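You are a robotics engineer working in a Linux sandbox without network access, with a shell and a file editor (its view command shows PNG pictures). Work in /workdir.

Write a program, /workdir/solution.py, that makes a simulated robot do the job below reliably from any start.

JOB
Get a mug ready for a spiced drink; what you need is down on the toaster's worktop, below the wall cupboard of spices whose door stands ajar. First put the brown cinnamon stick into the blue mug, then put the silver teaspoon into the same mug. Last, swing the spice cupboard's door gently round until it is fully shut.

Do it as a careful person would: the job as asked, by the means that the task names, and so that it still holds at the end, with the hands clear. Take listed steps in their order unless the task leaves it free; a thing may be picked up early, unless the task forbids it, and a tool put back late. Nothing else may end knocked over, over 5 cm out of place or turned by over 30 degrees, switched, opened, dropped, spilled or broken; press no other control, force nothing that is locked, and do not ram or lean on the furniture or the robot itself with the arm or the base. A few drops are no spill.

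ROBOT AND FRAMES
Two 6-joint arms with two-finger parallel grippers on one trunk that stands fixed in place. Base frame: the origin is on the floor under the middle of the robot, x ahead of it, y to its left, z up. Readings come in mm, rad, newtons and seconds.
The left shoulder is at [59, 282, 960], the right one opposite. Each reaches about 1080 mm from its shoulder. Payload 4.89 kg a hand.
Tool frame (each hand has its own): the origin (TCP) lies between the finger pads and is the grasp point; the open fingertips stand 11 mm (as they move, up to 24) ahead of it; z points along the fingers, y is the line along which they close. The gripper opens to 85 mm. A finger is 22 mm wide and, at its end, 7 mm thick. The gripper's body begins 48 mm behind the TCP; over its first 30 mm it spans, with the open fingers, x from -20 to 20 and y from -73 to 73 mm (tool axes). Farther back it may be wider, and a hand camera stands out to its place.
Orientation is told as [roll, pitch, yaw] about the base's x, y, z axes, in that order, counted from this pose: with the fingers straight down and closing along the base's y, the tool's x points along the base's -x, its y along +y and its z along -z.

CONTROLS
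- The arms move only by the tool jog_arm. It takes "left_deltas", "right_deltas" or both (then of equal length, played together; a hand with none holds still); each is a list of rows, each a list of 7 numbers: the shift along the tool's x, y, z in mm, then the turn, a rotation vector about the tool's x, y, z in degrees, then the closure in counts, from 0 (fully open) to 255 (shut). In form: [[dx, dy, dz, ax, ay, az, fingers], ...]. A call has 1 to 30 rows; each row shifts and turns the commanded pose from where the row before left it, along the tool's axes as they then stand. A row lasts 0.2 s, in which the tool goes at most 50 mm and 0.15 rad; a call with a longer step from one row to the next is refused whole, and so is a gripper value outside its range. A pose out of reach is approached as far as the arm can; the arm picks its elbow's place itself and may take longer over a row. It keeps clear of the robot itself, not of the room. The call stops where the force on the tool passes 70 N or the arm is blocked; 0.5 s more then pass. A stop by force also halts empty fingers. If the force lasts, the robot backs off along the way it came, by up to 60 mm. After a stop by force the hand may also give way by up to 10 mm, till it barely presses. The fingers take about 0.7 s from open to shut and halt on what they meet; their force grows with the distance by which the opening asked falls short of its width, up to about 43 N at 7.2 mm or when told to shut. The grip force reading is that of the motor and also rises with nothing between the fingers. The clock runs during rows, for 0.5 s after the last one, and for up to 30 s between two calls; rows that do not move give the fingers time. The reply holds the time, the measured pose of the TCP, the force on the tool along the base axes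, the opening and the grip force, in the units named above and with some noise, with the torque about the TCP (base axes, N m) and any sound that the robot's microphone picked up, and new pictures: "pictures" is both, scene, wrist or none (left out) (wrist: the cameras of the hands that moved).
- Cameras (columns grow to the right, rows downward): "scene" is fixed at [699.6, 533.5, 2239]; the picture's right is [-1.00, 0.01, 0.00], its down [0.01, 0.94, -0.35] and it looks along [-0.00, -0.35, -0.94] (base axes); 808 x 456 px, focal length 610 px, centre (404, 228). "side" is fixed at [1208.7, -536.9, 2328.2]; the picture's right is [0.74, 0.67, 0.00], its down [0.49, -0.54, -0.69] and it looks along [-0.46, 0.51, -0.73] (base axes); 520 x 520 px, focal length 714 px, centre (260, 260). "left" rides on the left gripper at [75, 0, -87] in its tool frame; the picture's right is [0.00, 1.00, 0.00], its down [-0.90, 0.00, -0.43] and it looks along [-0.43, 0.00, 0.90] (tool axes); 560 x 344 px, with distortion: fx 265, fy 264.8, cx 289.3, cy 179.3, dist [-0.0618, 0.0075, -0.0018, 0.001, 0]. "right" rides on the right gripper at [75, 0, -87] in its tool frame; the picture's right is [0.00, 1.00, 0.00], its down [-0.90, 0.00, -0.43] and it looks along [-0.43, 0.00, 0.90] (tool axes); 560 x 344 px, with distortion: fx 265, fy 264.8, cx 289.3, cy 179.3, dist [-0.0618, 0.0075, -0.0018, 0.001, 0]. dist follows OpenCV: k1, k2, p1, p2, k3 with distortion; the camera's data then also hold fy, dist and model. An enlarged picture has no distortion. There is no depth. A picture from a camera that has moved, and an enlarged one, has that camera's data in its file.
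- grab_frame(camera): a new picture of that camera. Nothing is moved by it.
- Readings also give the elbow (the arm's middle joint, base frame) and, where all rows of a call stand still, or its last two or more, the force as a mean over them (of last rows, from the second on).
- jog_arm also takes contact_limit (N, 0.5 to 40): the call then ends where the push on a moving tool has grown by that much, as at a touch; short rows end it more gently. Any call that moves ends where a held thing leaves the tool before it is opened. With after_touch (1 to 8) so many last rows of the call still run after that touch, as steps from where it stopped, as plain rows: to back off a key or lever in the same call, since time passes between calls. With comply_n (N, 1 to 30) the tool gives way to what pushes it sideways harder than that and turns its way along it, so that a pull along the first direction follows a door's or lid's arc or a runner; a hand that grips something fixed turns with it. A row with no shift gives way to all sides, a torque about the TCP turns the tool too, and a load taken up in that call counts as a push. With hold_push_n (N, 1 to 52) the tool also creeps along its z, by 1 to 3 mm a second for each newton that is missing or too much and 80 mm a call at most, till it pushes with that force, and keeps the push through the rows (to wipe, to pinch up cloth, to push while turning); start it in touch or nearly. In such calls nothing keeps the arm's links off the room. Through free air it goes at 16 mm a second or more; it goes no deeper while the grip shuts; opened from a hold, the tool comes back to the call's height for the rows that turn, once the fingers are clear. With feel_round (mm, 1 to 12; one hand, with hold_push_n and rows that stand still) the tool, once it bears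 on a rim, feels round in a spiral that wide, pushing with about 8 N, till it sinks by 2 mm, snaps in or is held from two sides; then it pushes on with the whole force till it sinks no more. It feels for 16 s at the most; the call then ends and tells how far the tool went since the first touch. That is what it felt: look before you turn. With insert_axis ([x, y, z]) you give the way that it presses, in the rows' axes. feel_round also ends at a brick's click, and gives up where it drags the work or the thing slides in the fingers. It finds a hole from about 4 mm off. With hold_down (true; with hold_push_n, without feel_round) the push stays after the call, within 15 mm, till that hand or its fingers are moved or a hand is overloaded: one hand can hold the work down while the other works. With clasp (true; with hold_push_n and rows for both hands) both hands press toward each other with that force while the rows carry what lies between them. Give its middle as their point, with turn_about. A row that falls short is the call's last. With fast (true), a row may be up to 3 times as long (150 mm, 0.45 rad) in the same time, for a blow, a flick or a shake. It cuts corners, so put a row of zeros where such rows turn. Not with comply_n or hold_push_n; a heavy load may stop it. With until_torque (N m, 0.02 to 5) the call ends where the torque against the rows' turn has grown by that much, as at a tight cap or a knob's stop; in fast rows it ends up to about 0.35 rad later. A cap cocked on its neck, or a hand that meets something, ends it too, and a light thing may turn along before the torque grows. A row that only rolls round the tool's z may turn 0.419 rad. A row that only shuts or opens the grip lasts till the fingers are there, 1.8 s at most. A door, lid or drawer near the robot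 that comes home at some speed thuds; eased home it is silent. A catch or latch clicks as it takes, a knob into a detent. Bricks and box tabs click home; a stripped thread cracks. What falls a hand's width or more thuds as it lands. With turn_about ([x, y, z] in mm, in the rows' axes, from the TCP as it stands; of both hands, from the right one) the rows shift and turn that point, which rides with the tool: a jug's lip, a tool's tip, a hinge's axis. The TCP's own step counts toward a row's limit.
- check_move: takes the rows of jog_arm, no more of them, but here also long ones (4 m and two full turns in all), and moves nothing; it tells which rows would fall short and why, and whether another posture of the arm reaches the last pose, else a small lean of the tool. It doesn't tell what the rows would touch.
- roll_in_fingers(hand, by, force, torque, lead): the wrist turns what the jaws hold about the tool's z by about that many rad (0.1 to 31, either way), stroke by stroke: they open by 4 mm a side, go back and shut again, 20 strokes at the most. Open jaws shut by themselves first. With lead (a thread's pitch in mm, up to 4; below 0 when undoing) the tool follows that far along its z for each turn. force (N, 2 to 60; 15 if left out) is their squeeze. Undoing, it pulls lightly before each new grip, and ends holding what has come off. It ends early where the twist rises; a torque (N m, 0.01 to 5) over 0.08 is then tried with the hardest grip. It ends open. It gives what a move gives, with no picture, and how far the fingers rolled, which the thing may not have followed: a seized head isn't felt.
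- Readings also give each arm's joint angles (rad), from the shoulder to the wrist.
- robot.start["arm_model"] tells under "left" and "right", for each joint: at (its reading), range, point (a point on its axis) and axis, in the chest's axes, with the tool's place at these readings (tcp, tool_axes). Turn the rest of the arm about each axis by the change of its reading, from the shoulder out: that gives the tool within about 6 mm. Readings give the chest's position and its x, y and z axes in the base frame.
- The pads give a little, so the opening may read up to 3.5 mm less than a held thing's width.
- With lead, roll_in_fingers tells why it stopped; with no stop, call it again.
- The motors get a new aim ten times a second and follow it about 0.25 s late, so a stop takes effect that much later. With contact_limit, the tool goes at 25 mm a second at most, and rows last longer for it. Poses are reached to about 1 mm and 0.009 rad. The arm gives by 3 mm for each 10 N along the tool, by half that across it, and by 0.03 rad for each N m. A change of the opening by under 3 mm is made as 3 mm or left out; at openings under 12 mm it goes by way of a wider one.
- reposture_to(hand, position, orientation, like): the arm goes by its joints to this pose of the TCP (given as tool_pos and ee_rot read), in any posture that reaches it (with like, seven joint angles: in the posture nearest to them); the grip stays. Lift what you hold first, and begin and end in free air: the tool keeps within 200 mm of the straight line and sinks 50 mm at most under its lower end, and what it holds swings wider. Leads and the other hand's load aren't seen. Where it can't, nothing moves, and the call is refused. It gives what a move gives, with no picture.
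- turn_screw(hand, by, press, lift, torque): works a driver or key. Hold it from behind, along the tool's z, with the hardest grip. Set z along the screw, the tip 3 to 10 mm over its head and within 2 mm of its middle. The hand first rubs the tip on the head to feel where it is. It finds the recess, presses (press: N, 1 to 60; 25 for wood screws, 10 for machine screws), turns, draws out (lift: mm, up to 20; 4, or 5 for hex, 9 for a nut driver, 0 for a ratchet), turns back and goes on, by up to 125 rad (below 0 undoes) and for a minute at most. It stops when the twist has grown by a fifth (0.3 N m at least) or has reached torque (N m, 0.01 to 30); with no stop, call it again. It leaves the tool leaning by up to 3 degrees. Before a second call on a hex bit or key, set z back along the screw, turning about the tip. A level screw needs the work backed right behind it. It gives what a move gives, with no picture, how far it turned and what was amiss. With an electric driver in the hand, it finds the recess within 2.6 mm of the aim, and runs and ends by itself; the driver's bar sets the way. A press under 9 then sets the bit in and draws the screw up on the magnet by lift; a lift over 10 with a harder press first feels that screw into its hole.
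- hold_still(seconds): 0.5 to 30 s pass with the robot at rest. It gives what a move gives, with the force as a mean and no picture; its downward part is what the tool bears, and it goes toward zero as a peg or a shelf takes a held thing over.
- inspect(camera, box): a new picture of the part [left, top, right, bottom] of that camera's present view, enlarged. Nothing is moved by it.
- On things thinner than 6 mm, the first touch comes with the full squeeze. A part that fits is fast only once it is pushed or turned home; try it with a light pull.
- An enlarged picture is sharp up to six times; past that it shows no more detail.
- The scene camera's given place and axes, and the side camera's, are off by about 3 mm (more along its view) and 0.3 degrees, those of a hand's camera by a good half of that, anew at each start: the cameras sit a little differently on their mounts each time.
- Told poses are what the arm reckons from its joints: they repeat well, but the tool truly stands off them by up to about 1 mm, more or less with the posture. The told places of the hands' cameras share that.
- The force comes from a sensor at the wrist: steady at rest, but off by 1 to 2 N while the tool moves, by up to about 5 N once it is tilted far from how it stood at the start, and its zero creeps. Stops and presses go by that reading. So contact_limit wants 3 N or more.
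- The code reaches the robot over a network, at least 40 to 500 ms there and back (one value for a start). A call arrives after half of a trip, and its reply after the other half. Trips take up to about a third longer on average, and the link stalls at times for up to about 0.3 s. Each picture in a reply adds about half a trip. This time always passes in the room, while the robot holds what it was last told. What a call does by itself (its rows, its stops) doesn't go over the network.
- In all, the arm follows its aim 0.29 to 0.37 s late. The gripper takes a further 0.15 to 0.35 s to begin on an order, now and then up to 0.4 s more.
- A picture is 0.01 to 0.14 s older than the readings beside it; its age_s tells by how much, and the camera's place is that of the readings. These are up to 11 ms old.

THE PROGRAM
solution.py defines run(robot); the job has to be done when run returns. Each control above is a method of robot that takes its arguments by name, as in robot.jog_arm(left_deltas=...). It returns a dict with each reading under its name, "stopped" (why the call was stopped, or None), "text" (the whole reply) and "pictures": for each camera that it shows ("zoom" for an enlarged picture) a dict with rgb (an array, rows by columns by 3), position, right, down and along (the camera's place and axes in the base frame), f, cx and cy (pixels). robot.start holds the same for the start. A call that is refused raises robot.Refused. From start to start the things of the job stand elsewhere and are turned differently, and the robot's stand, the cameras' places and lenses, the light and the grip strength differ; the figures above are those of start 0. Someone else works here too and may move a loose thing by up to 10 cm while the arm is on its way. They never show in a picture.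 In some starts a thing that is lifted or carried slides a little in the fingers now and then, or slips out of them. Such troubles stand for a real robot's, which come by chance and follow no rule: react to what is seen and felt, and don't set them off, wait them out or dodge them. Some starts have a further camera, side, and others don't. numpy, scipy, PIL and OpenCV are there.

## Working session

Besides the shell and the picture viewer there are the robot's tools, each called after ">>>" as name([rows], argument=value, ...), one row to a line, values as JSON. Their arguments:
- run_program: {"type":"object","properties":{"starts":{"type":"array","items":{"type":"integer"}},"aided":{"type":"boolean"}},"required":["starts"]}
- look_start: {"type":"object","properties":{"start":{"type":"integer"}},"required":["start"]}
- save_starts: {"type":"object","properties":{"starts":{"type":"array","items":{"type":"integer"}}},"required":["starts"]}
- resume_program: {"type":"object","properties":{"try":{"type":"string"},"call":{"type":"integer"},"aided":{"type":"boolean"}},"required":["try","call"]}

Start 0 reads:
time: 0.0
left_tool_pos: [513.2, 282.2, 1230.0]
left_ee_rot: [0.0, -0.002, 0.0]
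left_contact_force: [0.0, 0.0, 0.0]
left_moment: [0.0, 0.0, 0.0]
left_gripper_width: 85.2
left_gripper_force: 0.1
left_joint angles: [0.009, -0.066, 0.0, 1.41, 1.346, 1.571, 0.009]
left_elbow: [32.1, 412.8, 1384.0]
right_tool_pos: [512.5, -281.2, 1229.4]
right_ee_rot: [0.0, 0.0, 0.002]
right_contact_force: [0.0, 0.0, 0.0]
right_moment: [0.0, 0.0, 0.0]
right_gripper_width: 85.2
right_gripper_force: 0.0
right_joint angles: [0.01, -0.066, 0.0, 1.414, 1.347, 1.571, 0.009]
right_elbow: [32.1, -413.1, 1384.2]
chest position: [-0.1, 0.1, 960.0]
chest axes: [[1.0, 0.0, 0.0], [0.0, 1.0, 0.0], [0.0, 0.0, 1.0]]
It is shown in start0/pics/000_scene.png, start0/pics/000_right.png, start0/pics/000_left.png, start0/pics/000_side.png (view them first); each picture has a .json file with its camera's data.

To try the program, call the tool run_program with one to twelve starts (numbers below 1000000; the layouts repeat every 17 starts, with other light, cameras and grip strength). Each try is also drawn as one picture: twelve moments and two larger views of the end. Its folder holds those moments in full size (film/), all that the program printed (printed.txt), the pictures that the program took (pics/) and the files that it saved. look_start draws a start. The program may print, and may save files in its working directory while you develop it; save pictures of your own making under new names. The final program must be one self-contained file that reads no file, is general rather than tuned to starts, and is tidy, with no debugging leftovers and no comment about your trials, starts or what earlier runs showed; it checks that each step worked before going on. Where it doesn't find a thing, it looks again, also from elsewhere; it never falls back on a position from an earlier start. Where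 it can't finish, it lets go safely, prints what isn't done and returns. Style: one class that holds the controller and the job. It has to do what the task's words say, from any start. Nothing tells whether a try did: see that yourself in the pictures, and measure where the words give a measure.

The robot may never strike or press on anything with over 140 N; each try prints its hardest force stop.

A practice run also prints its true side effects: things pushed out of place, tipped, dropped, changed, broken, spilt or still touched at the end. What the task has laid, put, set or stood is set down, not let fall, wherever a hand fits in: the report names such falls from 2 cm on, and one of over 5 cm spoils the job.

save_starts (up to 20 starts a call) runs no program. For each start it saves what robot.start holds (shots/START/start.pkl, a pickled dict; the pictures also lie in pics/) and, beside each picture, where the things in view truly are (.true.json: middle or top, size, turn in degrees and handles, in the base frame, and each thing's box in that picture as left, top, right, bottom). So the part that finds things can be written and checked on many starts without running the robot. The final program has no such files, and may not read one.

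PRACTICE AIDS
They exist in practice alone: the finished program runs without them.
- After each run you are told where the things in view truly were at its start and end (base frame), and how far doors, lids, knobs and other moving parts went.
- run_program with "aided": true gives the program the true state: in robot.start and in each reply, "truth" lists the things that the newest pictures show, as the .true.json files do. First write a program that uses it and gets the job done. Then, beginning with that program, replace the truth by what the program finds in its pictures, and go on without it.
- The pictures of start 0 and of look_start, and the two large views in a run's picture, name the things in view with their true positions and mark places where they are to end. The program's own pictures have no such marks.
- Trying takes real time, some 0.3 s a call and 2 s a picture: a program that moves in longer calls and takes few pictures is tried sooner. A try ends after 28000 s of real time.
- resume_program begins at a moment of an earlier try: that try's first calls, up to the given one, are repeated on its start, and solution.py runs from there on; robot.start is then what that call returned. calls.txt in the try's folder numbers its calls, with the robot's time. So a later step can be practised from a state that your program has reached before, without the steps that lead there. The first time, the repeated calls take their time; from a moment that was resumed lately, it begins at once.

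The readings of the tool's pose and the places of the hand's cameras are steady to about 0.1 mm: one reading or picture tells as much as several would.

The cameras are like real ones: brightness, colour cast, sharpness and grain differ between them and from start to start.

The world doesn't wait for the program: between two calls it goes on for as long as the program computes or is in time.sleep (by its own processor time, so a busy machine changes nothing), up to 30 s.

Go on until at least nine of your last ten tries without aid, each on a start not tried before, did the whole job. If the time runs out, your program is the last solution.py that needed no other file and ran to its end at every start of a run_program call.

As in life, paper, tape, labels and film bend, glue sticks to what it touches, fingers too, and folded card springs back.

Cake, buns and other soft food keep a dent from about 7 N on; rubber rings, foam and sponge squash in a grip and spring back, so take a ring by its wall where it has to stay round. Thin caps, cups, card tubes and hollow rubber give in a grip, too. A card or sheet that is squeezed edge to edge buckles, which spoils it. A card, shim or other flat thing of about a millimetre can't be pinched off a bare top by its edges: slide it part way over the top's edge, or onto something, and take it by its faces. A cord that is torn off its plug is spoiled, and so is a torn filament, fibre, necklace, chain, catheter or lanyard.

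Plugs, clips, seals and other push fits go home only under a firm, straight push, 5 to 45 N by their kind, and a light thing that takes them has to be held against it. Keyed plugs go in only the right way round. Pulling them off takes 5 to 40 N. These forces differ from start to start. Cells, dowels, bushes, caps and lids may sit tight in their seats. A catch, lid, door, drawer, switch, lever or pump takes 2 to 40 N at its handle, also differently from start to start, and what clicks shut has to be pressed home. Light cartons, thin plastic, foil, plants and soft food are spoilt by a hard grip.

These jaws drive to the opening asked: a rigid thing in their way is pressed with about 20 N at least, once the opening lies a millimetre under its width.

```bash
cd /workdir; ls -laR . | head -50; cat start0/pics/*.json; nproc; free -g; python3 -c "import cv2, scipy, numpy, sys; print(cv2.__version__, scipy.__version__, numpy.__version__, sys.version)"; pip list 2>/dev/null
```

```text
.:
total 16
drwxr-xr-x  4 agent agent 4096 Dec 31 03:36 .
drwxr-xr-x 22 root  root  4096 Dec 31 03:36 ..
drwxr-xr-x  2 agent agent 4096 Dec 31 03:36 pics
drwxr-xr-x  3 agent agent 4096 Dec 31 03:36 start0

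./pics:
total 8
drwxr-xr-x 2 agent agent 4096 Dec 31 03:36 .
drwxr-xr-x 4 agent agent 4096 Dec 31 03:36 ..

./start0:
total 12
drwxr-xr-x 3 agent agent 4096 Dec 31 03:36 .
drwxr-xr-x 4 agent agent 4096 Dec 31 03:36 ..
drwxr-xr-x 2 agent agent 4096 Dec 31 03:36 pics

./start0/pics:
total 1568
drwxr-xr-x 2 agent agent   4096 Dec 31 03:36 .
drwxr-xr-x 3 agent agent   4096 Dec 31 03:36 ..
-rw-r--r-- 1 agent agent    270 Jan  1  1970 000_left.json
-rw-r--r-- 1 agent agent 286703 Jan  1  1970 000_left.png
-rw-r--r-- 1 agent agent    272 Jan  1  1970 000_right.json
-rw-r--r-- 1 agent agent 293247 Jan  1  1970 000_right.png
-rw-r--r-- 1 agent agent    192 Jan  1  1970 000_scene.json
-rw-r--r-- 1 agent agent 583292 Jan  1  1970 000_scene.png
-rw-r--r-- 1 agent agent    197 Jan  1  1970 000_side.json
-rw-r--r-- 1 agent agent 412289 Jan  1  1970 000_side.png
{"position": [438.7, 282.5, 1316.8], "right": [-0.0, 1.0, -0.0008], "down": [0.9026, 0.0004, 0.4306], "along": [0.4306, -0.0007, -0.9026], "f": 265.0, "cx": 289.3, "cy": 179.3, "fy": 264.8, "dist": [-0.0618, 0.0075, -0.0018, 0.001, 0], "model": "radial", "age_s": 0.133}{"position": [437.5, -281.5, 1316.9], "right": [-0.002, 1.0, -0.0007], "down": [0.9027, 0.0021, 0.4304], "along": [0.4304, 0.0002, -0.9027], "f": 265.0, "cx": 289.3, "cy": 179.3, "fy": 264.8, "dist": [-0.0618, 0.0075, -0.0018, 0.001, 0], "model": "radial", "age_s": 0.114}{"position": [699.6, 533.5, 2239.0], "right": [-1.0, 0.0054, 0.0], "down": [0.005, 0.9372, -0.3488], "along": [-0.0019, -0.3488, -0.9372], "f": 609.7, "cx": 404.0, "cy": 228.0, "age_s": 0.122}{"position": [1208.7, -536.9, 2328.2], "right": [0.7401, 0.6725, 0.0], "down": [0.4888, -0.5379, -0.6868], "along": [-0.4619, 0.5083, -0.7269], "f": 714.3, "cx": 260.0, "cy": 260.0, "age_s": 0.108}2
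               total        used        free      shared  buff/cache   available
Mem:               3           0           3           0           0           3
Swap:              0           0           0
4.12.0 1.16.1 2.3.5 3.13.15 (main, Aug  5 2026, 12:25:43) [GCC 15.3.0]
```

View /workdir/start0/pics/000_scene.png

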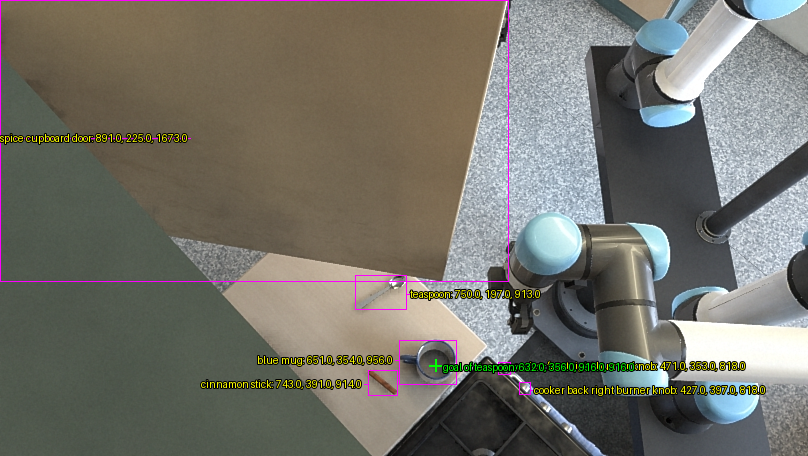

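View /workdir/start0/pics/000_side.png

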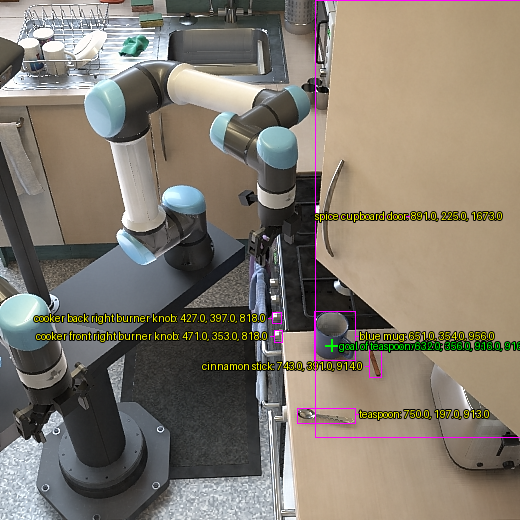

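View /workdir/start0/pics/000_left.png

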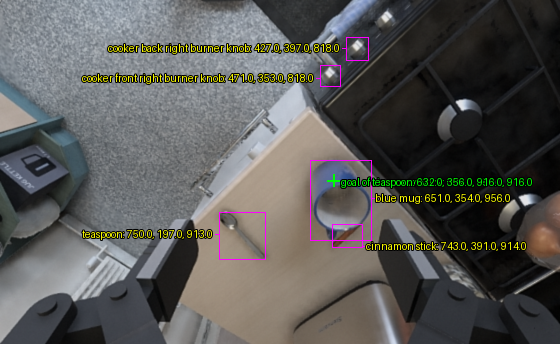

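View /workdir/start0/pics/000_right.png

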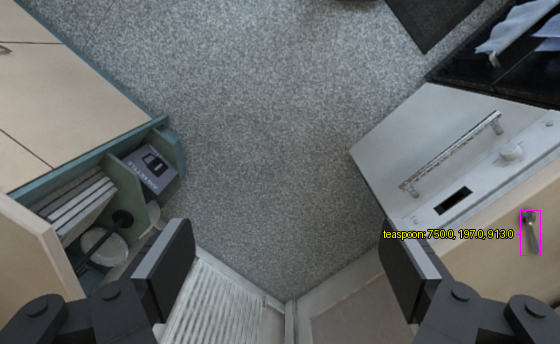

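>>> save_starts(starts=[0,1,2,3,4,5,6,7,8,9,10,11,12,13,14,15,16])

```text
shots/0: start.pkl, pics/000_scene.true.json, pics/000_right.true.json, pics/000_left.true.json, pics/000_side.true.json
shots/1: start.pkl, pics/000_scene.true.json, pics/000_right.true.json, pics/000_left.true.json, pics/000_side.true.json
shots/2: start.pkl, pics/000_scene.true.json, pics/000_right.true.json, pics/000_left.true.json, pics/000_side.true.json
shots/3: start.pkl, pics/000_scene.true.json, pics/000_right.true.json, pics/000_left.true.json, pics/000_side.true.json
shots/4: start.pkl, pics/000_scene.true.json, pics/000_right.true.json, pics/000_left.true.json, pics/000_side.true.json
shots/5: start.pkl, pics/000_scene.true.json, pics/000_right.true.json, pics/000_left.true.json, pics/000_side.true.json
shots/6: start.pkl, pics/000_scene.true.json, pics/000_right.true.json, pics/000_left.true.json, pics/000_side.true.json
shots/7: start.pkl, pics/000_scene.true.json, pics/000_right.true.json, pics/000_left.true.json, pics/000_side.true.json
shots/8: start.pkl, pics/000_scene.true.json, pics/000_right.true.json, pics/000_left.true.json, pics/000_side.true.json
shots/9: start.pkl, pics/000_scene.true.json, pics/000_right.true.json, pics/000_left.true.json, pics/000_side.true.json
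shots/10: start.pkl, pics/000_scene.true.json, pics/000_right.true.json, pics/000_left.true.json, pics/000_side.true.json
shots/11: start.pkl, pics/000_scene.true.json, pics/000_right.true.json, pics/000_left.true.json, pics/000_side.true.json
shots/12: start.pkl, pics/000_scene.true.json, pics/000_right.true.json, pics/000_left.true.json, pics/000_side.true.json
shots/13: start.pkl, pics/000_scene.true.json, pics/000_right.true.json, pics/000_left.true.json, pics/000_side.true.json
shots/14: start.pkl, pics/000_scene.true.json, pics/000_right.true.json, pics/000_left.true.json, pics/000_side.true.json
shots/15: start.pkl, pics/000_scene.true.json, pics/000_right.true.json, pics/000_left.true.json, pics/000_side.true.json
shots/16: start.pkl, pics/000_scene.true.json, pics/000_right.true.json, pics/000_left.true.json, pics/000_side.true.json
```

```bash
cd /workdir; ls -R shots/0 shots/1; for c in scene left side right; do echo $c; cat shots/0/pics/000_$c.true.json; echo; done; python3 -c "
import pickle
s=pickle.load(open('shots/0/start.pkl','rb'))
for k,v in s.items():
    if k=='pictures':
        for c,p in v.items(): print(c,{a:(b if a!='rgb' else b.shape) for a,b in p.items()})
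    else: print(k,':',v)
"
```

```text
shots/0:
pics
start.pkl

shots/0/pics:
000_left.json
000_left.png
000_left.true.json
000_right.json
000_right.png
000_right.true.json
000_scene.json
000_scene.png
000_scene.true.json
000_side.json
000_side.png
000_side.true.json

shots/1:
pics
start.pkl

shots/1/pics:
000_left.json
000_left.png
000_left.true.json
000_right.json
000_right.png
000_right.true.json
000_scene.json
000_scene.png
000_scene.true.json
000_side.json
000_side.png
000_side.true.json
scene
{"time_s": 0.0, "things": [{"name": "cinnamon stick", "centre": [743.0, 391.0, 914.0], "size": [75.0, 11.0, 9.0], "yaw": 142.0, "tilt": 0, "foot_top_z": [910.0, 919.0], "box": [368, 370, 397, 395]}, {"name": "tea mug", "top": [632.0, 356.0, 916.0], "size": [51.0, 51.0], "yaw": -6.0}, {"name": "teaspoon", "centre": [750.0, 197.0, 913.0], "size": [135.0, 26.0, 6.0], "yaw": 33.0, "tilt": 1, "foot_top_z": [909.0, 917.0], "handles": [[767.0, 208.0, 914.0]], "box": [355, 275, 406, 309]}, {"name": "spice cupboard door", "centre": [891.0, 225.0, 1673.0], "handles": [[677.0, 224.0, 1467.0]], "moves": "turns", "axis": [0.0, 0.0, 1.0], "pivot": [1146.0, 170.0, 0.0], "now": 35.0, "shut_open": [0.0, 100.0], "box": [0, 0, 508, 281]}, {"name": "blue mug", "centre": [651.0, 354.0, 956.0], "size": [117.0, 78.0, 92.0], "yaw": -6.0, "tilt": 0, "foot_top_z": [910.0, 1002.0], "handles": [[702.0, 349.0, 962.0]], "box": [399, 340, 456, 384]}, {"name": "cooker front right burner knob", "centre": [471.0, 353.0, 818.0], "handles": [[469.0, 352.0, 818.0]], "moves": "turns", "axis": [0.71, 0.71, 0.0], "pivot": [479.0, 361.0, 818.0], "now": 0.0, "shut_open": [0.0, 170.0], "box": [498, 362, 510, 374]}, {"name": "cooker back right burner knob", "centre": [427.0, 397.0, 818.0], "handles": [[426.0, 396.0, 818.0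]], "moves": "turns", "axis": [0.71, 0.71, 0.0], "pivot": [435.0, 405.0, 818.0], "now": -0.0, "shut_open": [0.0, 170.0], "box": [519, 382, 530, 394]}]}
left
{"time_s": 0.0, "things": [{"name": "cinnamon stick", "centre": [743.0, 391.0, 914.0], "size": [75.0, 11.0, 9.0], "yaw": 142.0, "tilt": 0, "foot_top_z": [910.0, 919.0], "box": [332, 224, 362, 247]}, {"name": "tea mug", "top": [632.0, 356.0, 916.0], "size": [51.0, 51.0], "yaw": -6.0}, {"name": "teaspoon", "centre": [750.0, 197.0, 913.0], "size": [135.0, 26.0, 6.0], "yaw": 33.0, "tilt": 1, "foot_top_z": [909.0, 917.0], "handles": [[767.0, 208.0, 914.0]], "box": [219, 212, 265, 259]}, {"name": "spice cupboard door", "centre": [891.0, 225.0, 1673.0], "handles": [[677.0, 224.0, 1467.0]], "moves": "turns", "axis": [0.0, 0.0, 1.0], "pivot": [1146.0, 170.0, 0.0], "now": 35.0, "shut_open": [0.0, 100.0]}, {"name": "blue mug", "centre": [651.0, 354.0, 956.0], "size": [117.0, 78.0, 92.0], "yaw": -6.0, "tilt": 0, "foot_top_z": [910.0, 1002.0], "handles": [[702.0, 349.0, 962.0]], "box": [310, 160, 371, 240]}, {"name": "cooker front right burner knob", "centre": [471.0, 353.0, 818.0], "handles": [[469.0, 352.0, 818.0]], "moves": "turns", "axis": [0.71, 0.71, 0.0], "pivot": [479.0, 361.0, 818.0], "now": 0.0, "shut_open": [0.0, 170.0], "box": [320, 65, 340, 86]}, {"name": "cooker back right burner knob", "centre": [427.0, 397.0, 818.0], "handles": [[426.0, 396.0, 818.0]], "moves": "turns", "axis": [0.71, 0.71, 0.0], "pivot": [435.0, 405.0, 818.0], "now": -0.0, "shut_open": [0.0, 170.0], "box": [346, 37, 368, 60]}]}
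side
{"time_s": 0.0, "things": [{"name": "cinnamon stick", "centre": [743.0, 391.0, 914.0], "size": [75.0, 11.0, 9.0], "yaw": 142.0, "tilt": 0, "foot_top_z": [910.0, 919.0], "box": [369, 350, 381, 377]}, {"name": "tea mug", "top": [632.0, 356.0, 916.0], "size": [51.0, 51.0], "yaw": -6.0}, {"name": "teaspoon", "centre": [750.0, 197.0, 913.0], "size": [135.0, 26.0, 6.0], "yaw": 33.0, "tilt": 1, "foot_top_z": [909.0, 917.0], "handles": [[767.0, 208.0, 914.0]], "box": [297, 408, 355, 423]}, {"name": "spice cupboard door", "centre": [891.0, 225.0, 1673.0], "handles": [[677.0, 224.0, 1467.0]], "moves": "turns", "axis": [0.0, 0.0, 1.0], "pivot": [1146.0, 170.0, 0.0], "now": 35.0, "shut_open": [0.0, 100.0], "box": [315, 0, 520, 437]}, {"name": "blue mug", "centre": [651.0, 354.0, 956.0], "size": [117.0, 78.0, 92.0], "yaw": -6.0, "tilt": 0, "foot_top_z": [910.0, 1002.0], "handles": [[702.0, 349.0, 962.0]], "box": [314, 311, 355, 360]}, {"name": "cooker front right burner knob", "centre": [471.0, 353.0, 818.0], "handles": [[469.0, 352.0, 818.0]], "moves": "turns", "axis": [0.71, 0.71, 0.0], "pivot": [479.0, 361.0, 818.0], "now": 0.0, "shut_open": [0.0, 170.0], "box": [274, 330, 282, 342]}, {"name": "cooker back right burner knob", "centre": [427.0, 397.0, 818.0], "handles": [[426.0, 396.0, 818.0]], "moves": "turns", "axis": [0.71, 0.71, 0.0], "pivot": [435.0, 405.0, 818.0], "now": -0.0, "shut_open": [0.0, 170.0], "box": [272, 312, 281, 323]}]}
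right
{"time_s": 0.0, "things": [{"name": "cinnamon stick", "centre": [743.0, 391.0, 914.0], "size": [75.0, 11.0, 9.0], "yaw": 142.0, "tilt": 0, "foot_top_z": [910.0, 919.0]}, {"name": "tea mug", "top": [632.0, 356.0, 916.0], "size": [51.0, 51.0], "yaw": -6.0}, {"name": "teaspoon", "centre": [750.0, 197.0, 913.0], "size": [135.0, 26.0, 6.0], "yaw": 33.0, "tilt": 1, "foot_top_z": [909.0, 917.0], "handles": [[767.0, 208.0, 914.0]], "box": [520, 210, 540, 255]}, {"name": "spice cupboard door", "centre": [891.0, 225.0, 1673.0], "handles": [[677.0, 224.0, 1467.0]], "moves": "turns", "axis": [0.0, 0.0, 1.0], "pivot": [1146.0, 170.0, 0.0], "now": 35.0, "shut_open": [0.0, 100.0]}, {"name": "blue mug", "centre": [651.0, 354.0, 956.0], "size": [117.0, 78.0, 92.0], "yaw": -6.0, "tilt": 0, "foot_top_z": [910.0, 1002.0], "handles": [[702.0, 349.0, 962.0]]}, {"name": "cooker front right burner knob", "centre": [471.0, 353.0, 818.0], "handles": [[469.0, 352.0, 818.0]], "moves": "turns", "axis": [0.71, 0.71, 0.0], "pivot": [479.0, 361.0, 818.0], "now": 0.0, "shut_open": [0.0, 170.0]}, {"name": "cooker back right burner knob", "centre": [427.0, 397.0, 818.0], "handles": [[426.0, 396.0, 818.0]], "moves": "turns", "axis": [0.71, 0.71, 0.0], "pivot": [435.0, 405.0, 818.0], "now": -0.0, "shut_open": [0.0, 170.0]}]}
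stopped : None
text : time: 0.0
left_tool_pos: [513.2, 282.2, 1230.0]
left_ee_rot: [0.0, -0.002, 0.0]
left_contact_force: [0.0, 0.0, 0.0]
left_moment: [0.0, 0.0, 0.0]
left_gripper_width: 85.2
left_gripper_force: 0.1
left_joint angles: [0.009, -0.066, 0.0, 1.41, 1.346, 1.571, 0.009]
left_elbow: [32.1, 412.8, 1384.0]
right_tool_pos: [512.5, -281.2, 1229.4]
right_ee_rot: [0.0, 0.0, 0.002]
right_contact_force: [0.0, 0.0, 0.0]
right_moment: [0.0, 0.0, 0.0]
right_gripper_width: 85.2
right_gripper_force: 0.0
right_joint angles: [0.01, -0.066, 0.0, 1.414, 1.347, 1.571, 0.009]
right_elbow: [32.1, -413.1, 1384.2]
chest position: [-0.1, 0.1, 960.0]
chest axes: [[1.0, 0.0, 0.0], [0.0, 1.0, 0.0], [0.0, 0.0, 1.0]]
time : 0.0
left_tool_pos : [513.2, 282.2, 1230.0]
left_ee_rot : [0.0, -0.002, 0.0]
left_contact_force : [0.0, 0.0, 0.0]
left_moment : [0.0, 0.0, 0.0]
left_gripper_width : 85.2
left_gripper_force : 0.1
left_joint angles : [0.009, -0.066, 0.0, 1.41, 1.346, 1.571, 0.009]
left_elbow : [32.1, 412.8, 1384.0]
right_tool_pos : [512.5, -281.2, 1229.4]
right_ee_rot : [0.0, 0.0, 0.002]
right_contact_force : [0.0, 0.0, 0.0]
right_moment : [0.0, 0.0, 0.0]
right_gripper_width : 85.2
right_gripper_force : 0.0
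right_joint angles : [0.01, -0.066, 0.0, 1.414, 1.347, 1.571, 0.009]
right_elbow : [32.1, -413.1, 1384.2]
chest position : [-0.1, 0.1, 960.0]
chest axes : [[1.0, 0.0, 0.0], [0.0, 1.0, 0.0], [0.0, 0.0, 1.0]]
scene {'position': array([ 699.6,  533.5, 2239. ]), 'right': array([-1.    ,  0.0054,  0.    ]), 'down': array([ 0.005 ,  0.9372, -0.3488]), 'along': array([-0.0019, -0.3488, -0.9372]), 'f': 609.7, 'cx': 404.0, 'cy': 228.0, 'age_s': 0.122, 'rgb': (456, 808, 3)}
right {'position': array([ 437.5, -281.5, 1316.9]), 'right': array([-2.e-03,  1.e+00, -7.e-04]), 'down': array([0.9027, 0.0021, 0.4304]), 'along': array([ 4.304e-01,  2.000e-04, -9.027e-01]), 'f': 265.0, 'cx': 289.3, 'cy': 179.3, 'fy': 264.8, 'dist': array([-0.0618,  0.0075, -0.0018,  0.001 ,  0.    ]), 'model': 'radial', 'age_s': 0.114, 'rgb': (344, 560, 3)}
left {'position': array([ 438.7,  282.5, 1316.8]), 'right': array([-0.e+00,  1.e+00, -8.e-04]), 'down': array([9.026e-01, 4.000e-04, 4.306e-01]), 'along': array([ 4.306e-01, -7.000e-04, -9.026e-01]), 'f': 265.0, 'cx': 289.3, 'cy': 179.3, 'fy': 264.8, 'dist': array([-0.0618,  0.0075, -0.0018,  0.001 ,  0.    ]), 'model': 'radial', 'age_s': 0.133, 'rgb': (344, 560, 3)}
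side {'position': array([1208.7, -536.9, 2328.2]), 'right': array([0.7401, 0.6725, 0.    ]), 'down': array([ 0.4888, -0.5379, -0.6868]), 'along': array([-0.4619,  0.5083, -0.7269]), 'f': 714.3, 'cx': 260.0, 'cy': 260.0, 'age_s': 0.108, 'rgb': (520, 520, 3)}
arm_model : {'left': {'at': [0.00855, -0.06597, 0.0, 1.41075, 1.34582, 1.5708, 0.0089], 'range': [[-2.96706, 2.96706], [-1.65806, 1.95477], [0.0, 0.0], [0.03491, 2.86234], [-1.15192, 4.76475], [-2.96706, 2.96706], [-3.05433, 3.05433]], 'point': [[60.0, 420.0, 0.0], [58.8, 282.0, 0.0], [58.8, 282.0, 0.0], [32.0, 413.2, 424.1], [414.0, 409.9, 511.9], [412.9, 283.0, 511.9], [513.0, 282.1, 412.0]], 'axis': [[0.0, 0.0, -1.0], [0.0086, 1.0, 0.0], [0.0, 0.0, 0.0], [0.0086, 1.0, 0.0], [-0.0086, -1.0, 0.0], [1.0, -0.0086, 0.001], [-0.001, 0.0, 1.0]], 'slides': [False, False, False, False, False, False, False], 'tcp': [513.1, 282.1, 269.9], 'tool_axes': [[-1.0, -0.0002, -0.001], [-0.0002, 1.0, 0.0], [0.001, 0.0, -1.0]]}, 'right': {'at': [0.01065, -0.06685, 0.0, 1.41284, 1.34652, 1.57097, 0.00873], 'range': [[-2.96706, 2.96706], [-1.65806, 1.95477], [0.0, 0.0], [0.03491, 2.86234], [-1.15192, 4.76475], [-2.96706, 2.96706], [-3.05433, 3.05433]], 'point': [[60.0, -420.0, 0.0], [58.5, -282.0, 0.0], [58.5, -282.0, 0.0], [31.5, -413.3, 424.0], [413.6, -409.2, 511.4], [412.3, -282.2, 511.4], [512.3, -281.2, 411.5]], 'axis': [[0.0, 0.0, 1.0], [-0.0107, 0.9999, 0.0], [0.0, 0.0, 0.0], [-0.0107, 0.9999, 0.0], [0.0107, -0.9999, 0.0], [-0.9999, -0.0107, -0.0005], [0.0005, -0.0002, -1.0]], 'slides': [False, False, False, False, False, False, False], 'tcp': [512.4, -281.2, 269.4], 'tool_axes': [[-1.0, -0.0019, -0.0005], [-0.0019, 1.0, -0.0002], [0.0005, -0.0002, -1.0]]}}
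```

```bash
cd /workdir; cat > summ.py <<'E'
import pickle,json,glob,numpy as np,sys,os
for s in sorted(int(x) for x in os.listdir('shots')):
    st=pickle.load(open(f'shots/{s}/start.pkl','rb'))
    T={}
    for f in glob.glob(f'shots/{s}/pics/*.true.json'):
        for t in json.load(open(f))['things']: T[t['name']]=t
    print('==',s,list(st['pictures']),st['left_tool_pos'],st['right_tool_pos'],st['chest position'],'scene',st['pictures']['scene']['position'],st['pictures']['scene']['along'])
    for n,t in T.items():
        if 'knob' in n: continue
        print('   ',n,{k:v for k,v in t.items() if k not in('name','box','moves','axis','shut_open')})
E
python3 summ.py
cat > mont.py <<'E'
import cv2,numpy as np,sys
def mont(files,out,cols,scale=1,labels=None):
    ims=[cv2.imread(f) if isinstance(f,str) else f for f in files]
    h=max(i.shape[0] for i in ims if i is not None);w=max(i.shape[1] for i in ims if i is not None)
    rows=(len(ims)+cols-1)//cols
    M=np.zeros((rows*h,cols*w,3),np.uint8)
    for k,i in enumerate(ims):
        if i is None: continue
        i=i.copy()
        if labels: cv2.putText(i,str(labels[k]),(5,25),0,0.8,(0,255,255),2)
        M[k//cols*h:k//cols*h+i.shape[0],k%cols*w:k%cols*w+i.shape[1]]=i
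    if scale!=1: M=cv2.resize(M,None,fx=scale,fy=scale,interpolation=cv2.INTER_AREA)
    cv2.imwrite(out,M)
E
mkdir -p v; python3 -c "
from mont import *
mont([f'shots/{s}/pics/000_scene.png' for s in range(17)],'v/scene.png',4,0.6,list(range(17)))
mont([f'shots/{s}/pics/000_left.png' for s in range(17)],'v/left.png',4,0.85,list(range(17)))
mont([f'shots/{s}/pics/000_side.png' for s in range(17)],'v/side.png',5,0.7,list(range(17)))
mont([f'shots/{s}/pics/000_right.png' for s in range(17)],'v/right.png',4,0.85,list(range(17)))
"
```

```text
== 0 ['scene', 'right', 'left', 'side'] [513.2, 282.2, 1230.0] [512.5, -281.2, 1229.4] [-0.1, 0.1, 960.0] scene [ 699.6  533.5 2239. ] [-0.0019 -0.3488 -0.9372]
    cinnamon stick {'centre': [743.0, 391.0, 914.0], 'size': [75.0, 11.0, 9.0], 'yaw': 142.0, 'tilt': 0, 'foot_top_z': [910.0, 919.0]}
    tea mug {'top': [632.0, 356.0, 916.0], 'size': [51.0, 51.0], 'yaw': -6.0}
    teaspoon {'centre': [750.0, 197.0, 913.0], 'size': [135.0, 26.0, 6.0], 'yaw': 33.0, 'tilt': 1, 'foot_top_z': [909.0, 917.0], 'handles': [[767.0, 208.0, 914.0]]}
    spice cupboard door {'centre': [891.0, 225.0, 1673.0], 'handles': [[677.0, 224.0, 1467.0]], 'pivot': [1146.0, 170.0, 0.0], 'now': 35.0}
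    blue mug {'centre': [651.0, 354.0, 956.0], 'size': [117.0, 78.0, 92.0], 'yaw': -6.0, 'tilt': 0, 'foot_top_z': [910.0, 1002.0], 'handles': [[702.0, 349.0, 962.0]]}
== 1 ['scene', 'right', 'left', 'side'] [512.3, 281.8, 1229.8] [512.9, -282.0, 1229.5] [0.1, 0.1, 959.9] scene [ 534.6  242.  2315.9] [ 0.1447  0.0648 -0.9874]
    cinnamon stick {'centre': [832.0, 102.0, 914.0], 'size': [75.0, 11.0, 9.0], 'yaw': 38.0, 'tilt': 0, 'foot_top_z': [910.0, 919.0]}
    tea mug {'top': [728.0, 317.0, 916.0], 'size': [51.0, 51.0], 'yaw': 30.0}
    teaspoon {'centre': [916.0, 168.0, 913.0], 'size': [135.0, 26.0, 6.0], 'yaw': 102.0, 'tilt': 1, 'foot_top_z': [909.0, 917.0], 'handles': [[911.0, 187.0, 914.0]]}
    spice cupboard door {'centre': [891.0, 225.0, 1673.0], 'handles': [[677.0, 224.0, 1467.0]], 'pivot': [1146.0, 170.0, 0.0], 'now': 35.0}
    blue mug {'centre': [744.0, 327.0, 956.0], 'size': [117.0, 78.0, 92.0], 'yaw': 30.0, 'tilt': 0, 'foot_top_z': [910.0, 1002.0], 'handles': [[788.0, 352.0, 962.0]]}
== 2 ['scene', 'right', 'left', 'side'] [512.7, 282.0, 1229.6] [512.6, -281.8, 1229.7] [-0.1, 0.1, 959.9] scene [ 236.9  143.2 2250. ] [ 0.4571  0.17   -0.873 ]
    cinnamon stick {'centre': [745.0, 133.0, 914.0], 'size': [75.0, 11.0, 9.0], 'yaw': 22.0, 'tilt': 0, 'foot_top_z': [910.0, 919.0]}
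    tea mug {'top': [795.0, 345.0, 916.0], 'size': [51.0, 51.0], 'yaw': -25.0}
    teaspoon {'centre': [631.0, 234.0, 913.0], 'size': [135.0, 26.0, 6.0], 'yaw': 126.0, 'tilt': 1, 'foot_top_z': [909.0, 917.0], 'handles': [[619.0, 250.0, 914.0]]}
    spice cupboard door {'centre': [891.0, 225.0, 1673.0], 'handles': [[677.0, 224.0, 1467.0]], 'pivot': [1146.0, 170.0, 0.0], 'now': 35.0}
    blue mug {'centre': [812.0, 337.0, 956.0], 'size': [117.0, 78.0, 92.0], 'yaw': -25.0, 'tilt': 0, 'foot_top_z': [910.0, 1002.0], 'handles': [[858.0, 315.0, 962.0]]}
== 3 ['scene', 'right', 'left', 'side'] [513.1, 282.5, 1230.4] [512.3, -282.3, 1229.2] [-0.0, 0.1, 959.9] scene [ 261.2  -39.1 2242.1] [ 0.483   0.3715 -0.7929]
    cinnamon stick {'centre': [815.0, 297.0, 914.0], 'size': [75.0, 11.0, 9.0], 'yaw': 105.0, 'tilt': 0, 'foot_top_z': [910.0, 919.0]}
    tea mug {'top': [716.0, 438.0, 916.0], 'size': [51.0, 51.0], 'yaw': 4.0}
    teaspoon {'centre': [912.0, 264.0, 913.0], 'size': [135.0, 26.0, 6.0], 'yaw': 23.0, 'tilt': 1, 'foot_top_z': [909.0, 917.0], 'handles': [[931.0, 273.0, 914.0]]}
    spice cupboard door {'centre': [891.0, 225.0, 1673.0], 'handles': [[677.0, 224.0, 1467.0]], 'pivot': [1146.0, 170.0, 0.0], 'now': 35.0}
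    blue mug {'centre': [734.0, 440.0, 956.0], 'size': [117.0, 78.0, 92.0], 'yaw': 4.0, 'tilt': 0, 'foot_top_z': [910.0, 1002.0], 'handles': [[785.0, 444.0, 962.0]]}
== 4 ['scene', 'right', 'left', 'side'] [512.6, 282.1, 1229.7] [512.3, -281.8, 1230.0] [0.0, 0.0, 959.9] scene [ 461.1  395.1 2304.6] [ 0.1152 -0.0249 -0.993 ]
    cinnamon stick {'centre': [771.0, 145.0, 914.0], 'size': [75.0, 11.0, 9.0], 'yaw': 54.0, 'tilt': 0, 'foot_top_z': [910.0, 919.0]}
    tea mug {'top': [544.0, 419.0, 916.0], 'size': [51.0, 51.0], 'yaw': -73.0}
    teaspoon {'centre': [665.0, 238.0, 913.0], 'size': [135.0, 26.0, 6.0], 'yaw': 28.0, 'tilt': 1, 'foot_top_z': [909.0, 917.0], 'handles': [[683.0, 248.0, 914.0]]}
    spice cupboard door {'centre': [820.0, 295.0, 1673.0], 'handles': [[607.0, 294.0, 1467.0]], 'pivot': [1076.0, 241.0, 0.0], 'now': 35.0}
    blue mug {'centre': [550.0, 401.0, 956.0], 'size': [117.0, 78.0, 92.0], 'yaw': -73.0, 'tilt': 0, 'foot_top_z': [910.0, 1002.0], 'handles': [[565.0, 352.0, 962.0]]}
== 5 ['scene', 'right', 'left', 'side'] [513.3, 281.4, 1229.5] [512.7, -282.1, 1229.5] [-0.0, -0.0, 959.8] scene [ 342.7  222.5 2294.6] [ 0.3447 -0.0168 -0.9386]
    cinnamon stick {'centre': [839.0, 60.0, 914.0], 'size': [75.0, 11.0, 9.0], 'yaw': 71.0, 'tilt': 0, 'foot_top_z': [910.0, 919.0]}
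    tea mug {'top': [607.0, 390.0, 916.0], 'size': [51.0, 51.0], 'yaw': 136.0}
    teaspoon {'centre': [711.0, 205.0, 913.0], 'size': [135.0, 26.0, 6.0], 'yaw': -135.0, 'tilt': 1, 'foot_top_z': [909.0, 917.0], 'handles': [[697.0, 191.0, 913.0]]}
    spice cupboard door {'centre': [855.0, 260.0, 1673.0], 'handles': [[642.0, 259.0, 1467.0]], 'pivot': [1111.0, 206.0, 0.0], 'now': 35.0}
    blue mug {'centre': [594.0, 403.0, 956.0], 'size': [117.0, 78.0, 92.0], 'yaw': 136.0, 'tilt': 0, 'foot_top_z': [910.0, 1002.0], 'handles': [[557.0, 438.0, 962.0]]}
== 6 ['scene', 'right', 'left', 'side'] [513.0, 282.6, 1229.1] [512.8, -282.2, 1230.3] [-0.0, 0.0, 960.0] scene [ 447.4  165.5 2319. ] [ 0.2356  0.1768 -0.9556]
    cinnamon stick {'centre': [727.0, 315.0, 914.0], 'size': [75.0, 11.0, 9.0], 'yaw': -55.0, 'tilt': 0, 'foot_top_z': [910.0, 919.0]}
    tea mug {'top': [681.0, 452.0, 916.0], 'size': [51.0, 51.0], 'yaw': 27.0}
    teaspoon {'centre': [777.0, 160.0, 913.0], 'size': [135.0, 26.0, 6.0], 'yaw': -150.0, 'tilt': 1, 'foot_top_z': [909.0, 917.0], 'handles': [[760.0, 150.0, 914.0]]}
    spice cupboard door {'centre': [855.0, 260.0, 1673.0], 'handles': [[642.0, 259.0, 1467.0]], 'pivot': [1111.0, 206.0, 0.0], 'now': 35.0}
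    blue mug {'centre': [698.0, 460.0, 956.0], 'size': [117.0, 78.0, 92.0], 'yaw': 27.0, 'tilt': 0, 'foot_top_z': [910.0, 1002.0], 'handles': [[743.0, 483.0, 962.0]]}
== 7 ['scene', 'right', 'left', 'side'] [512.7, 281.3, 1229.9] [512.6, -282.0, 1229.6] [0.1, -0.1, 960.2] scene [ 348.1  196.7 2310.7] [ 0.3352  0.0315 -0.9416]
    cinnamon stick {'centre': [844.0, 320.0, 914.0], 'size': [75.0, 11.0, 9.0], 'yaw': -19.0, 'tilt': 0, 'foot_top_z': [910.0, 919.0]}
    tea mug {'top': [680.0, 433.0, 916.0], 'size': [51.0, 51.0], 'yaw': 176.0}
    teaspoon {'centre': [796.0, 204.0, 913.0], 'size': [135.0, 26.0, 6.0], 'yaw': 130.0, 'tilt': 1, 'foot_top_z': [909.0, 917.0], 'handles': [[783.0, 219.0, 914.0]]}
    spice cupboard door {'centre': [820.0, 295.0, 1673.0], 'handles': [[607.0, 294.0, 1467.0]], 'pivot': [1076.0, 241.0, 0.0], 'now': 35.0}
    blue mug {'centre': [661.0, 435.0, 956.0], 'size': [117.0, 78.0, 92.0], 'yaw': 176.0, 'tilt': 0, 'foot_top_z': [910.0, 1002.0], 'handles': [[610.0, 438.0, 962.0]]}
== 8 ['scene', 'right', 'left', 'side'] [512.5, 281.5, 1230.1] [512.5, -282.3, 1229.9] [-0.1, 0.2, 960.1] scene [ 383.1  209.9 2318.7] [ 0.2679  0.1601 -0.9501]
    cinnamon stick {'centre': [603.0, 269.0, 914.0], 'size': [75.0, 11.0, 9.0], 'yaw': 39.0, 'tilt': 0, 'foot_top_z': [910.0, 919.0]}
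    tea mug {'top': [677.0, 494.0, 916.0], 'size': [51.0, 51.0], 'yaw': -176.0}
    teaspoon {'centre': [760.0, 224.0, 913.0], 'size': [135.0, 26.0, 6.0], 'yaw': -35.0, 'tilt': 1, 'foot_top_z': [909.0, 917.0], 'handles': [[777.0, 212.0, 914.0]]}
    spice cupboard door {'centre': [820.0, 295.0, 1673.0], 'handles': [[607.0, 294.0, 1467.0]], 'pivot': [1076.0, 241.0, 0.0], 'now': 35.0}
    blue mug {'centre': [658.0, 493.0, 956.0], 'size': [117.0, 78.0, 92.0], 'yaw': -176.0, 'tilt': 0, 'foot_top_z': [910.0, 1002.0], 'handles': [[607.0, 490.0, 962.0]]}
== 9 ['scene', 'right', 'left', 'side'] [512.8, 282.0, 1229.0] [512.8, -281.9, 1229.3] [0.1, 0.0, 959.8] scene [ 331.7   33.5 2281. ] [ 0.3918  0.2607 -0.8824]
    cinnamon stick {'centre': [959.0, 71.0, 914.0], 'size': [75.0, 11.0, 9.0], 'yaw': 25.0, 'tilt': 0, 'foot_top_z': [910.0, 919.0]}
    tea mug {'top': [824.0, 290.0, 916.0], 'size': [51.0, 51.0], 'yaw': 67.0}
    teaspoon {'centre': [715.0, 194.0, 913.0], 'size': [135.0, 26.0, 6.0], 'yaw': 12.0, 'tilt': 1, 'foot_top_z': [909.0, 917.0], 'handles': [[735.0, 199.0, 914.0]]}
    spice cupboard door {'centre': [891.0, 225.0, 1673.0], 'handles': [[677.0, 224.0, 1467.0]], 'pivot': [1146.0, 170.0, 0.0], 'now': 35.0}
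    blue mug {'centre': [832.0, 307.0, 956.0], 'size': [117.0, 78.0, 92.0], 'yaw': 67.0, 'tilt': 0, 'foot_top_z': [910.0, 1002.0], 'handles': [[852.0, 354.0, 962.0]]}
== 10 ['scene', 'right', 'left', 'side'] [512.8, 282.3, 1229.8] [512.9, -281.9, 1229.8] [0.0, 0.2, 960.0] scene [ 245.1  -37.4 2247.3] [ 0.4228  0.3709 -0.8268]
    cinnamon stick {'centre': [675.0, 231.0, 914.0], 'size': [75.0, 11.0, 9.0], 'yaw': 65.0, 'tilt': 0, 'foot_top_z': [910.0, 919.0]}
    teaspoon {'centre': [878.0, 227.0, 913.0], 'size': [135.0, 26.0, 6.0], 'yaw': 27.0, 'tilt': 1, 'foot_top_z': [909.0, 917.0], 'handles': [[896.0, 236.0, 914.0]]}
    spice cupboard door {'centre': [855.0, 260.0, 1673.0], 'handles': [[642.0, 259.0, 1467.0]], 'pivot': [1111.0, 206.0, 0.0], 'now': 35.0}
    blue mug {'centre': [664.0, 336.0, 956.0], 'size': [117.0, 78.0, 92.0], 'yaw': -129.0, 'tilt': 0, 'foot_top_z': [910.0, 1002.0], 'handles': [[631.0, 296.0, 962.0]]}
== 11 ['scene', 'right', 'left', 'side'] [512.8, 281.9, 1229.3] [513.0, -282.3, 1229.4] [0.1, 0.0, 959.9] scene [ 395.   187.2 2318.5] [ 0.2691  0.1683 -0.9483]
    cinnamon stick {'centre': [723.0, 305.0, 914.0], 'size': [75.0, 11.0, 9.0], 'yaw': 165.0, 'tilt': 0, 'foot_top_z': [910.0, 919.0]}
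    tea mug {'top': [640.0, 523.0, 916.0], 'size': [51.0, 51.0], 'yaw': 6.0}
    teaspoon {'centre': [848.0, 141.0, 913.0], 'size': [135.0, 26.0, 6.0], 'yaw': -104.0, 'tilt': 1, 'foot_top_z': [909.0, 917.0], 'handles': [[843.0, 121.0, 914.0]]}
    spice cupboard door {'centre': [820.0, 295.0, 1673.0], 'handles': [[607.0, 294.0, 1467.0]], 'pivot': [1076.0, 241.0, 0.0], 'now': 35.0}
    blue mug {'centre': [658.0, 524.0, 956.0], 'size': [117.0, 78.0, 92.0], 'yaw': 6.0, 'tilt': 0, 'foot_top_z': [910.0, 1002.0], 'handles': [[710.0, 529.0, 962.0]]}
== 12 ['scene', 'right', 'left', 'side'] [512.7, 282.1, 1229.3] [512.7, -281.9, 1229.7] [0.0, 0.1, 960.0] scene [ 260.4   44.3 2278.4] [ 0.3738  0.318  -0.8713]
    cinnamon stick {'centre': [579.0, 295.0, 914.0], 'size': [75.0, 11.0, 9.0], 'yaw': -34.0, 'tilt': 0, 'foot_top_z': [910.0, 919.0]}
    tea mug {'top': [713.0, 349.0, 916.0], 'size': [51.0, 51.0], 'yaw': -42.0}
    teaspoon {'centre': [833.0, 236.0, 913.0], 'size': [135.0, 26.0, 6.0], 'yaw': 71.0, 'tilt': 1, 'foot_top_z': [909.0, 917.0], 'handles': [[839.0, 255.0, 914.0]]}
    spice cupboard door {'centre': [820.0, 295.0, 1673.0], 'handles': [[607.0, 294.0, 1467.0]], 'pivot': [1076.0, 241.0, 0.0], 'now': 35.0}
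    blue mug {'centre': [727.0, 336.0, 956.0], 'size': [117.0, 78.0, 92.0], 'yaw': -42.0, 'tilt': 0, 'foot_top_z': [910.0, 1002.0], 'handles': [[766.0, 302.0, 962.0]]}
== 13 ['scene', 'right', 'left', 'side'] [512.7, 282.5, 1229.6] [512.7, -282.0, 1229.9] [-0.0, -0.0, 960.0] scene [ 356.5  101.9 2300.1] [ 0.3337  0.2484 -0.9094]
    cinnamon stick {'centre': [790.0, 226.0, 914.0], 'size': [75.0, 11.0, 9.0], 'yaw': -67.0, 'tilt': 0, 'foot_top_z': [910.0, 919.0]}
    tea mug {'top': [726.0, 449.0, 916.0], 'size': [51.0, 51.0], 'yaw': 142.0}
    teaspoon {'centre': [677.0, 275.0, 913.0], 'size': [135.0, 26.0, 6.0], 'yaw': 51.0, 'tilt': 1, 'foot_top_z': [909.0, 917.0], 'handles': [[689.0, 291.0, 914.0]]}
    spice cupboard door {'centre': [855.0, 260.0, 1673.0], 'handles': [[642.0, 259.0, 1467.0]], 'pivot': [1111.0, 206.0, 0.0], 'now': 35.0}
    blue mug {'centre': [712.0, 461.0, 956.0], 'size': [117.0, 78.0, 92.0], 'yaw': 142.0, 'tilt': 0, 'foot_top_z': [910.0, 1002.0], 'handles': [[671.0, 492.0, 962.0]]}
== 14 ['scene', 'right', 'left', 'side'] [512.7, 282.1, 1229.9] [512.9, -282.1, 1229.3] [0.1, 0.0, 960.0] scene [ 430.2  379.9 2304.3] [ 0.1892 -0.0113 -0.9819]
    cinnamon stick {'centre': [737.0, 420.0, 914.0], 'size': [75.0, 11.0, 9.0], 'yaw': -158.0, 'tilt': 0, 'foot_top_z': [910.0, 919.0]}
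    tea mug {'top': [676.0, 225.0, 916.0], 'size': [51.0, 51.0], 'yaw': 156.0}
    teaspoon {'centre': [844.0, 144.0, 913.0], 'size': [135.0, 26.0, 6.0], 'yaw': -24.0, 'tilt': 1, 'foot_top_z': [909.0, 917.0], 'handles': [[863.0, 136.0, 913.0]]}
    spice cupboard door {'centre': [820.0, 295.0, 1673.0], 'handles': [[607.0, 294.0, 1467.0]], 'pivot': [1076.0, 241.0, 0.0], 'now': 35.0}
    blue mug {'centre': [659.0, 232.0, 956.0], 'size': [117.0, 78.0, 92.0], 'yaw': 156.0, 'tilt': 0, 'foot_top_z': [910.0, 1002.0], 'handles': [[612.0, 254.0, 962.0]]}
== 15 ['scene', 'right', 'left', 'side'] [512.9, 282.2, 1230.1] [512.7, -282.0, 1229.5] [-0.0, -0.2, 960.0] scene [ 279.5  130.7 2278.3] [ 0.4149  0.2237 -0.8819]
    cinnamon stick {'centre': [815.0, 209.0, 914.0], 'size': [75.0, 11.0, 9.0], 'yaw': -50.0, 'tilt': 0, 'foot_top_z': [910.0, 919.0]}
    tea mug {'top': [764.0, 422.0, 916.0], 'size': [51.0, 51.0], 'yaw': 133.0}
    teaspoon {'centre': [693.0, 245.0, 913.0], 'size': [135.0, 26.0, 6.0], 'yaw': -104.0, 'tilt': 1, 'foot_top_z': [909.0, 917.0], 'handles': [[688.0, 225.0, 914.0]]}
    spice cupboard door {'centre': [855.0, 260.0, 1673.0], 'handles': [[642.0, 259.0, 1467.0]], 'pivot': [1111.0, 206.0, 0.0], 'now': 35.0}
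    blue mug {'centre': [752.0, 436.0, 956.0], 'size': [117.0, 78.0, 92.0], 'yaw': 133.0, 'tilt': 0, 'foot_top_z': [910.0, 1002.0], 'handles': [[717.0, 474.0, 962.0]]}
== 16 ['scene', 'right', 'left', 'side'] [512.7, 281.9, 1229.3] [512.6, -282.2, 1229.8] [-0.1, -0.1, 960.0] scene [ 340.4  343.8 2277.6] [ 0.3729 -0.0264 -0.9275]
    cinnamon stick {'centre': [817.0, 195.0, 914.0], 'size': [75.0, 11.0, 9.0], 'yaw': 160.0, 'tilt': 0, 'foot_top_z': [910.0, 919.0]}
    tea mug {'top': [773.0, 416.0, 916.0], 'size': [51.0, 51.0], 'yaw': -56.0}
    teaspoon {'centre': [675.0, 358.0, 913.0], 'size': [135.0, 26.0, 6.0], 'yaw': -18.0, 'tilt': 1, 'foot_top_z': [909.0, 917.0], 'handles': [[694.0, 352.0, 914.0]]}
    spice cupboard door {'centre': [855.0, 260.0, 1673.0], 'handles': [[642.0, 259.0, 1467.0]], 'pivot': [1111.0, 206.0, 0.0], 'now': 35.0}
    blue mug {'centre': [783.0, 401.0, 956.0], 'size': [117.0, 78.0, 92.0], 'yaw': -56.0, 'tilt': 0, 'foot_top_z': [910.0, 1002.0], 'handles': [[812.0, 359.0, 962.0]]}
```

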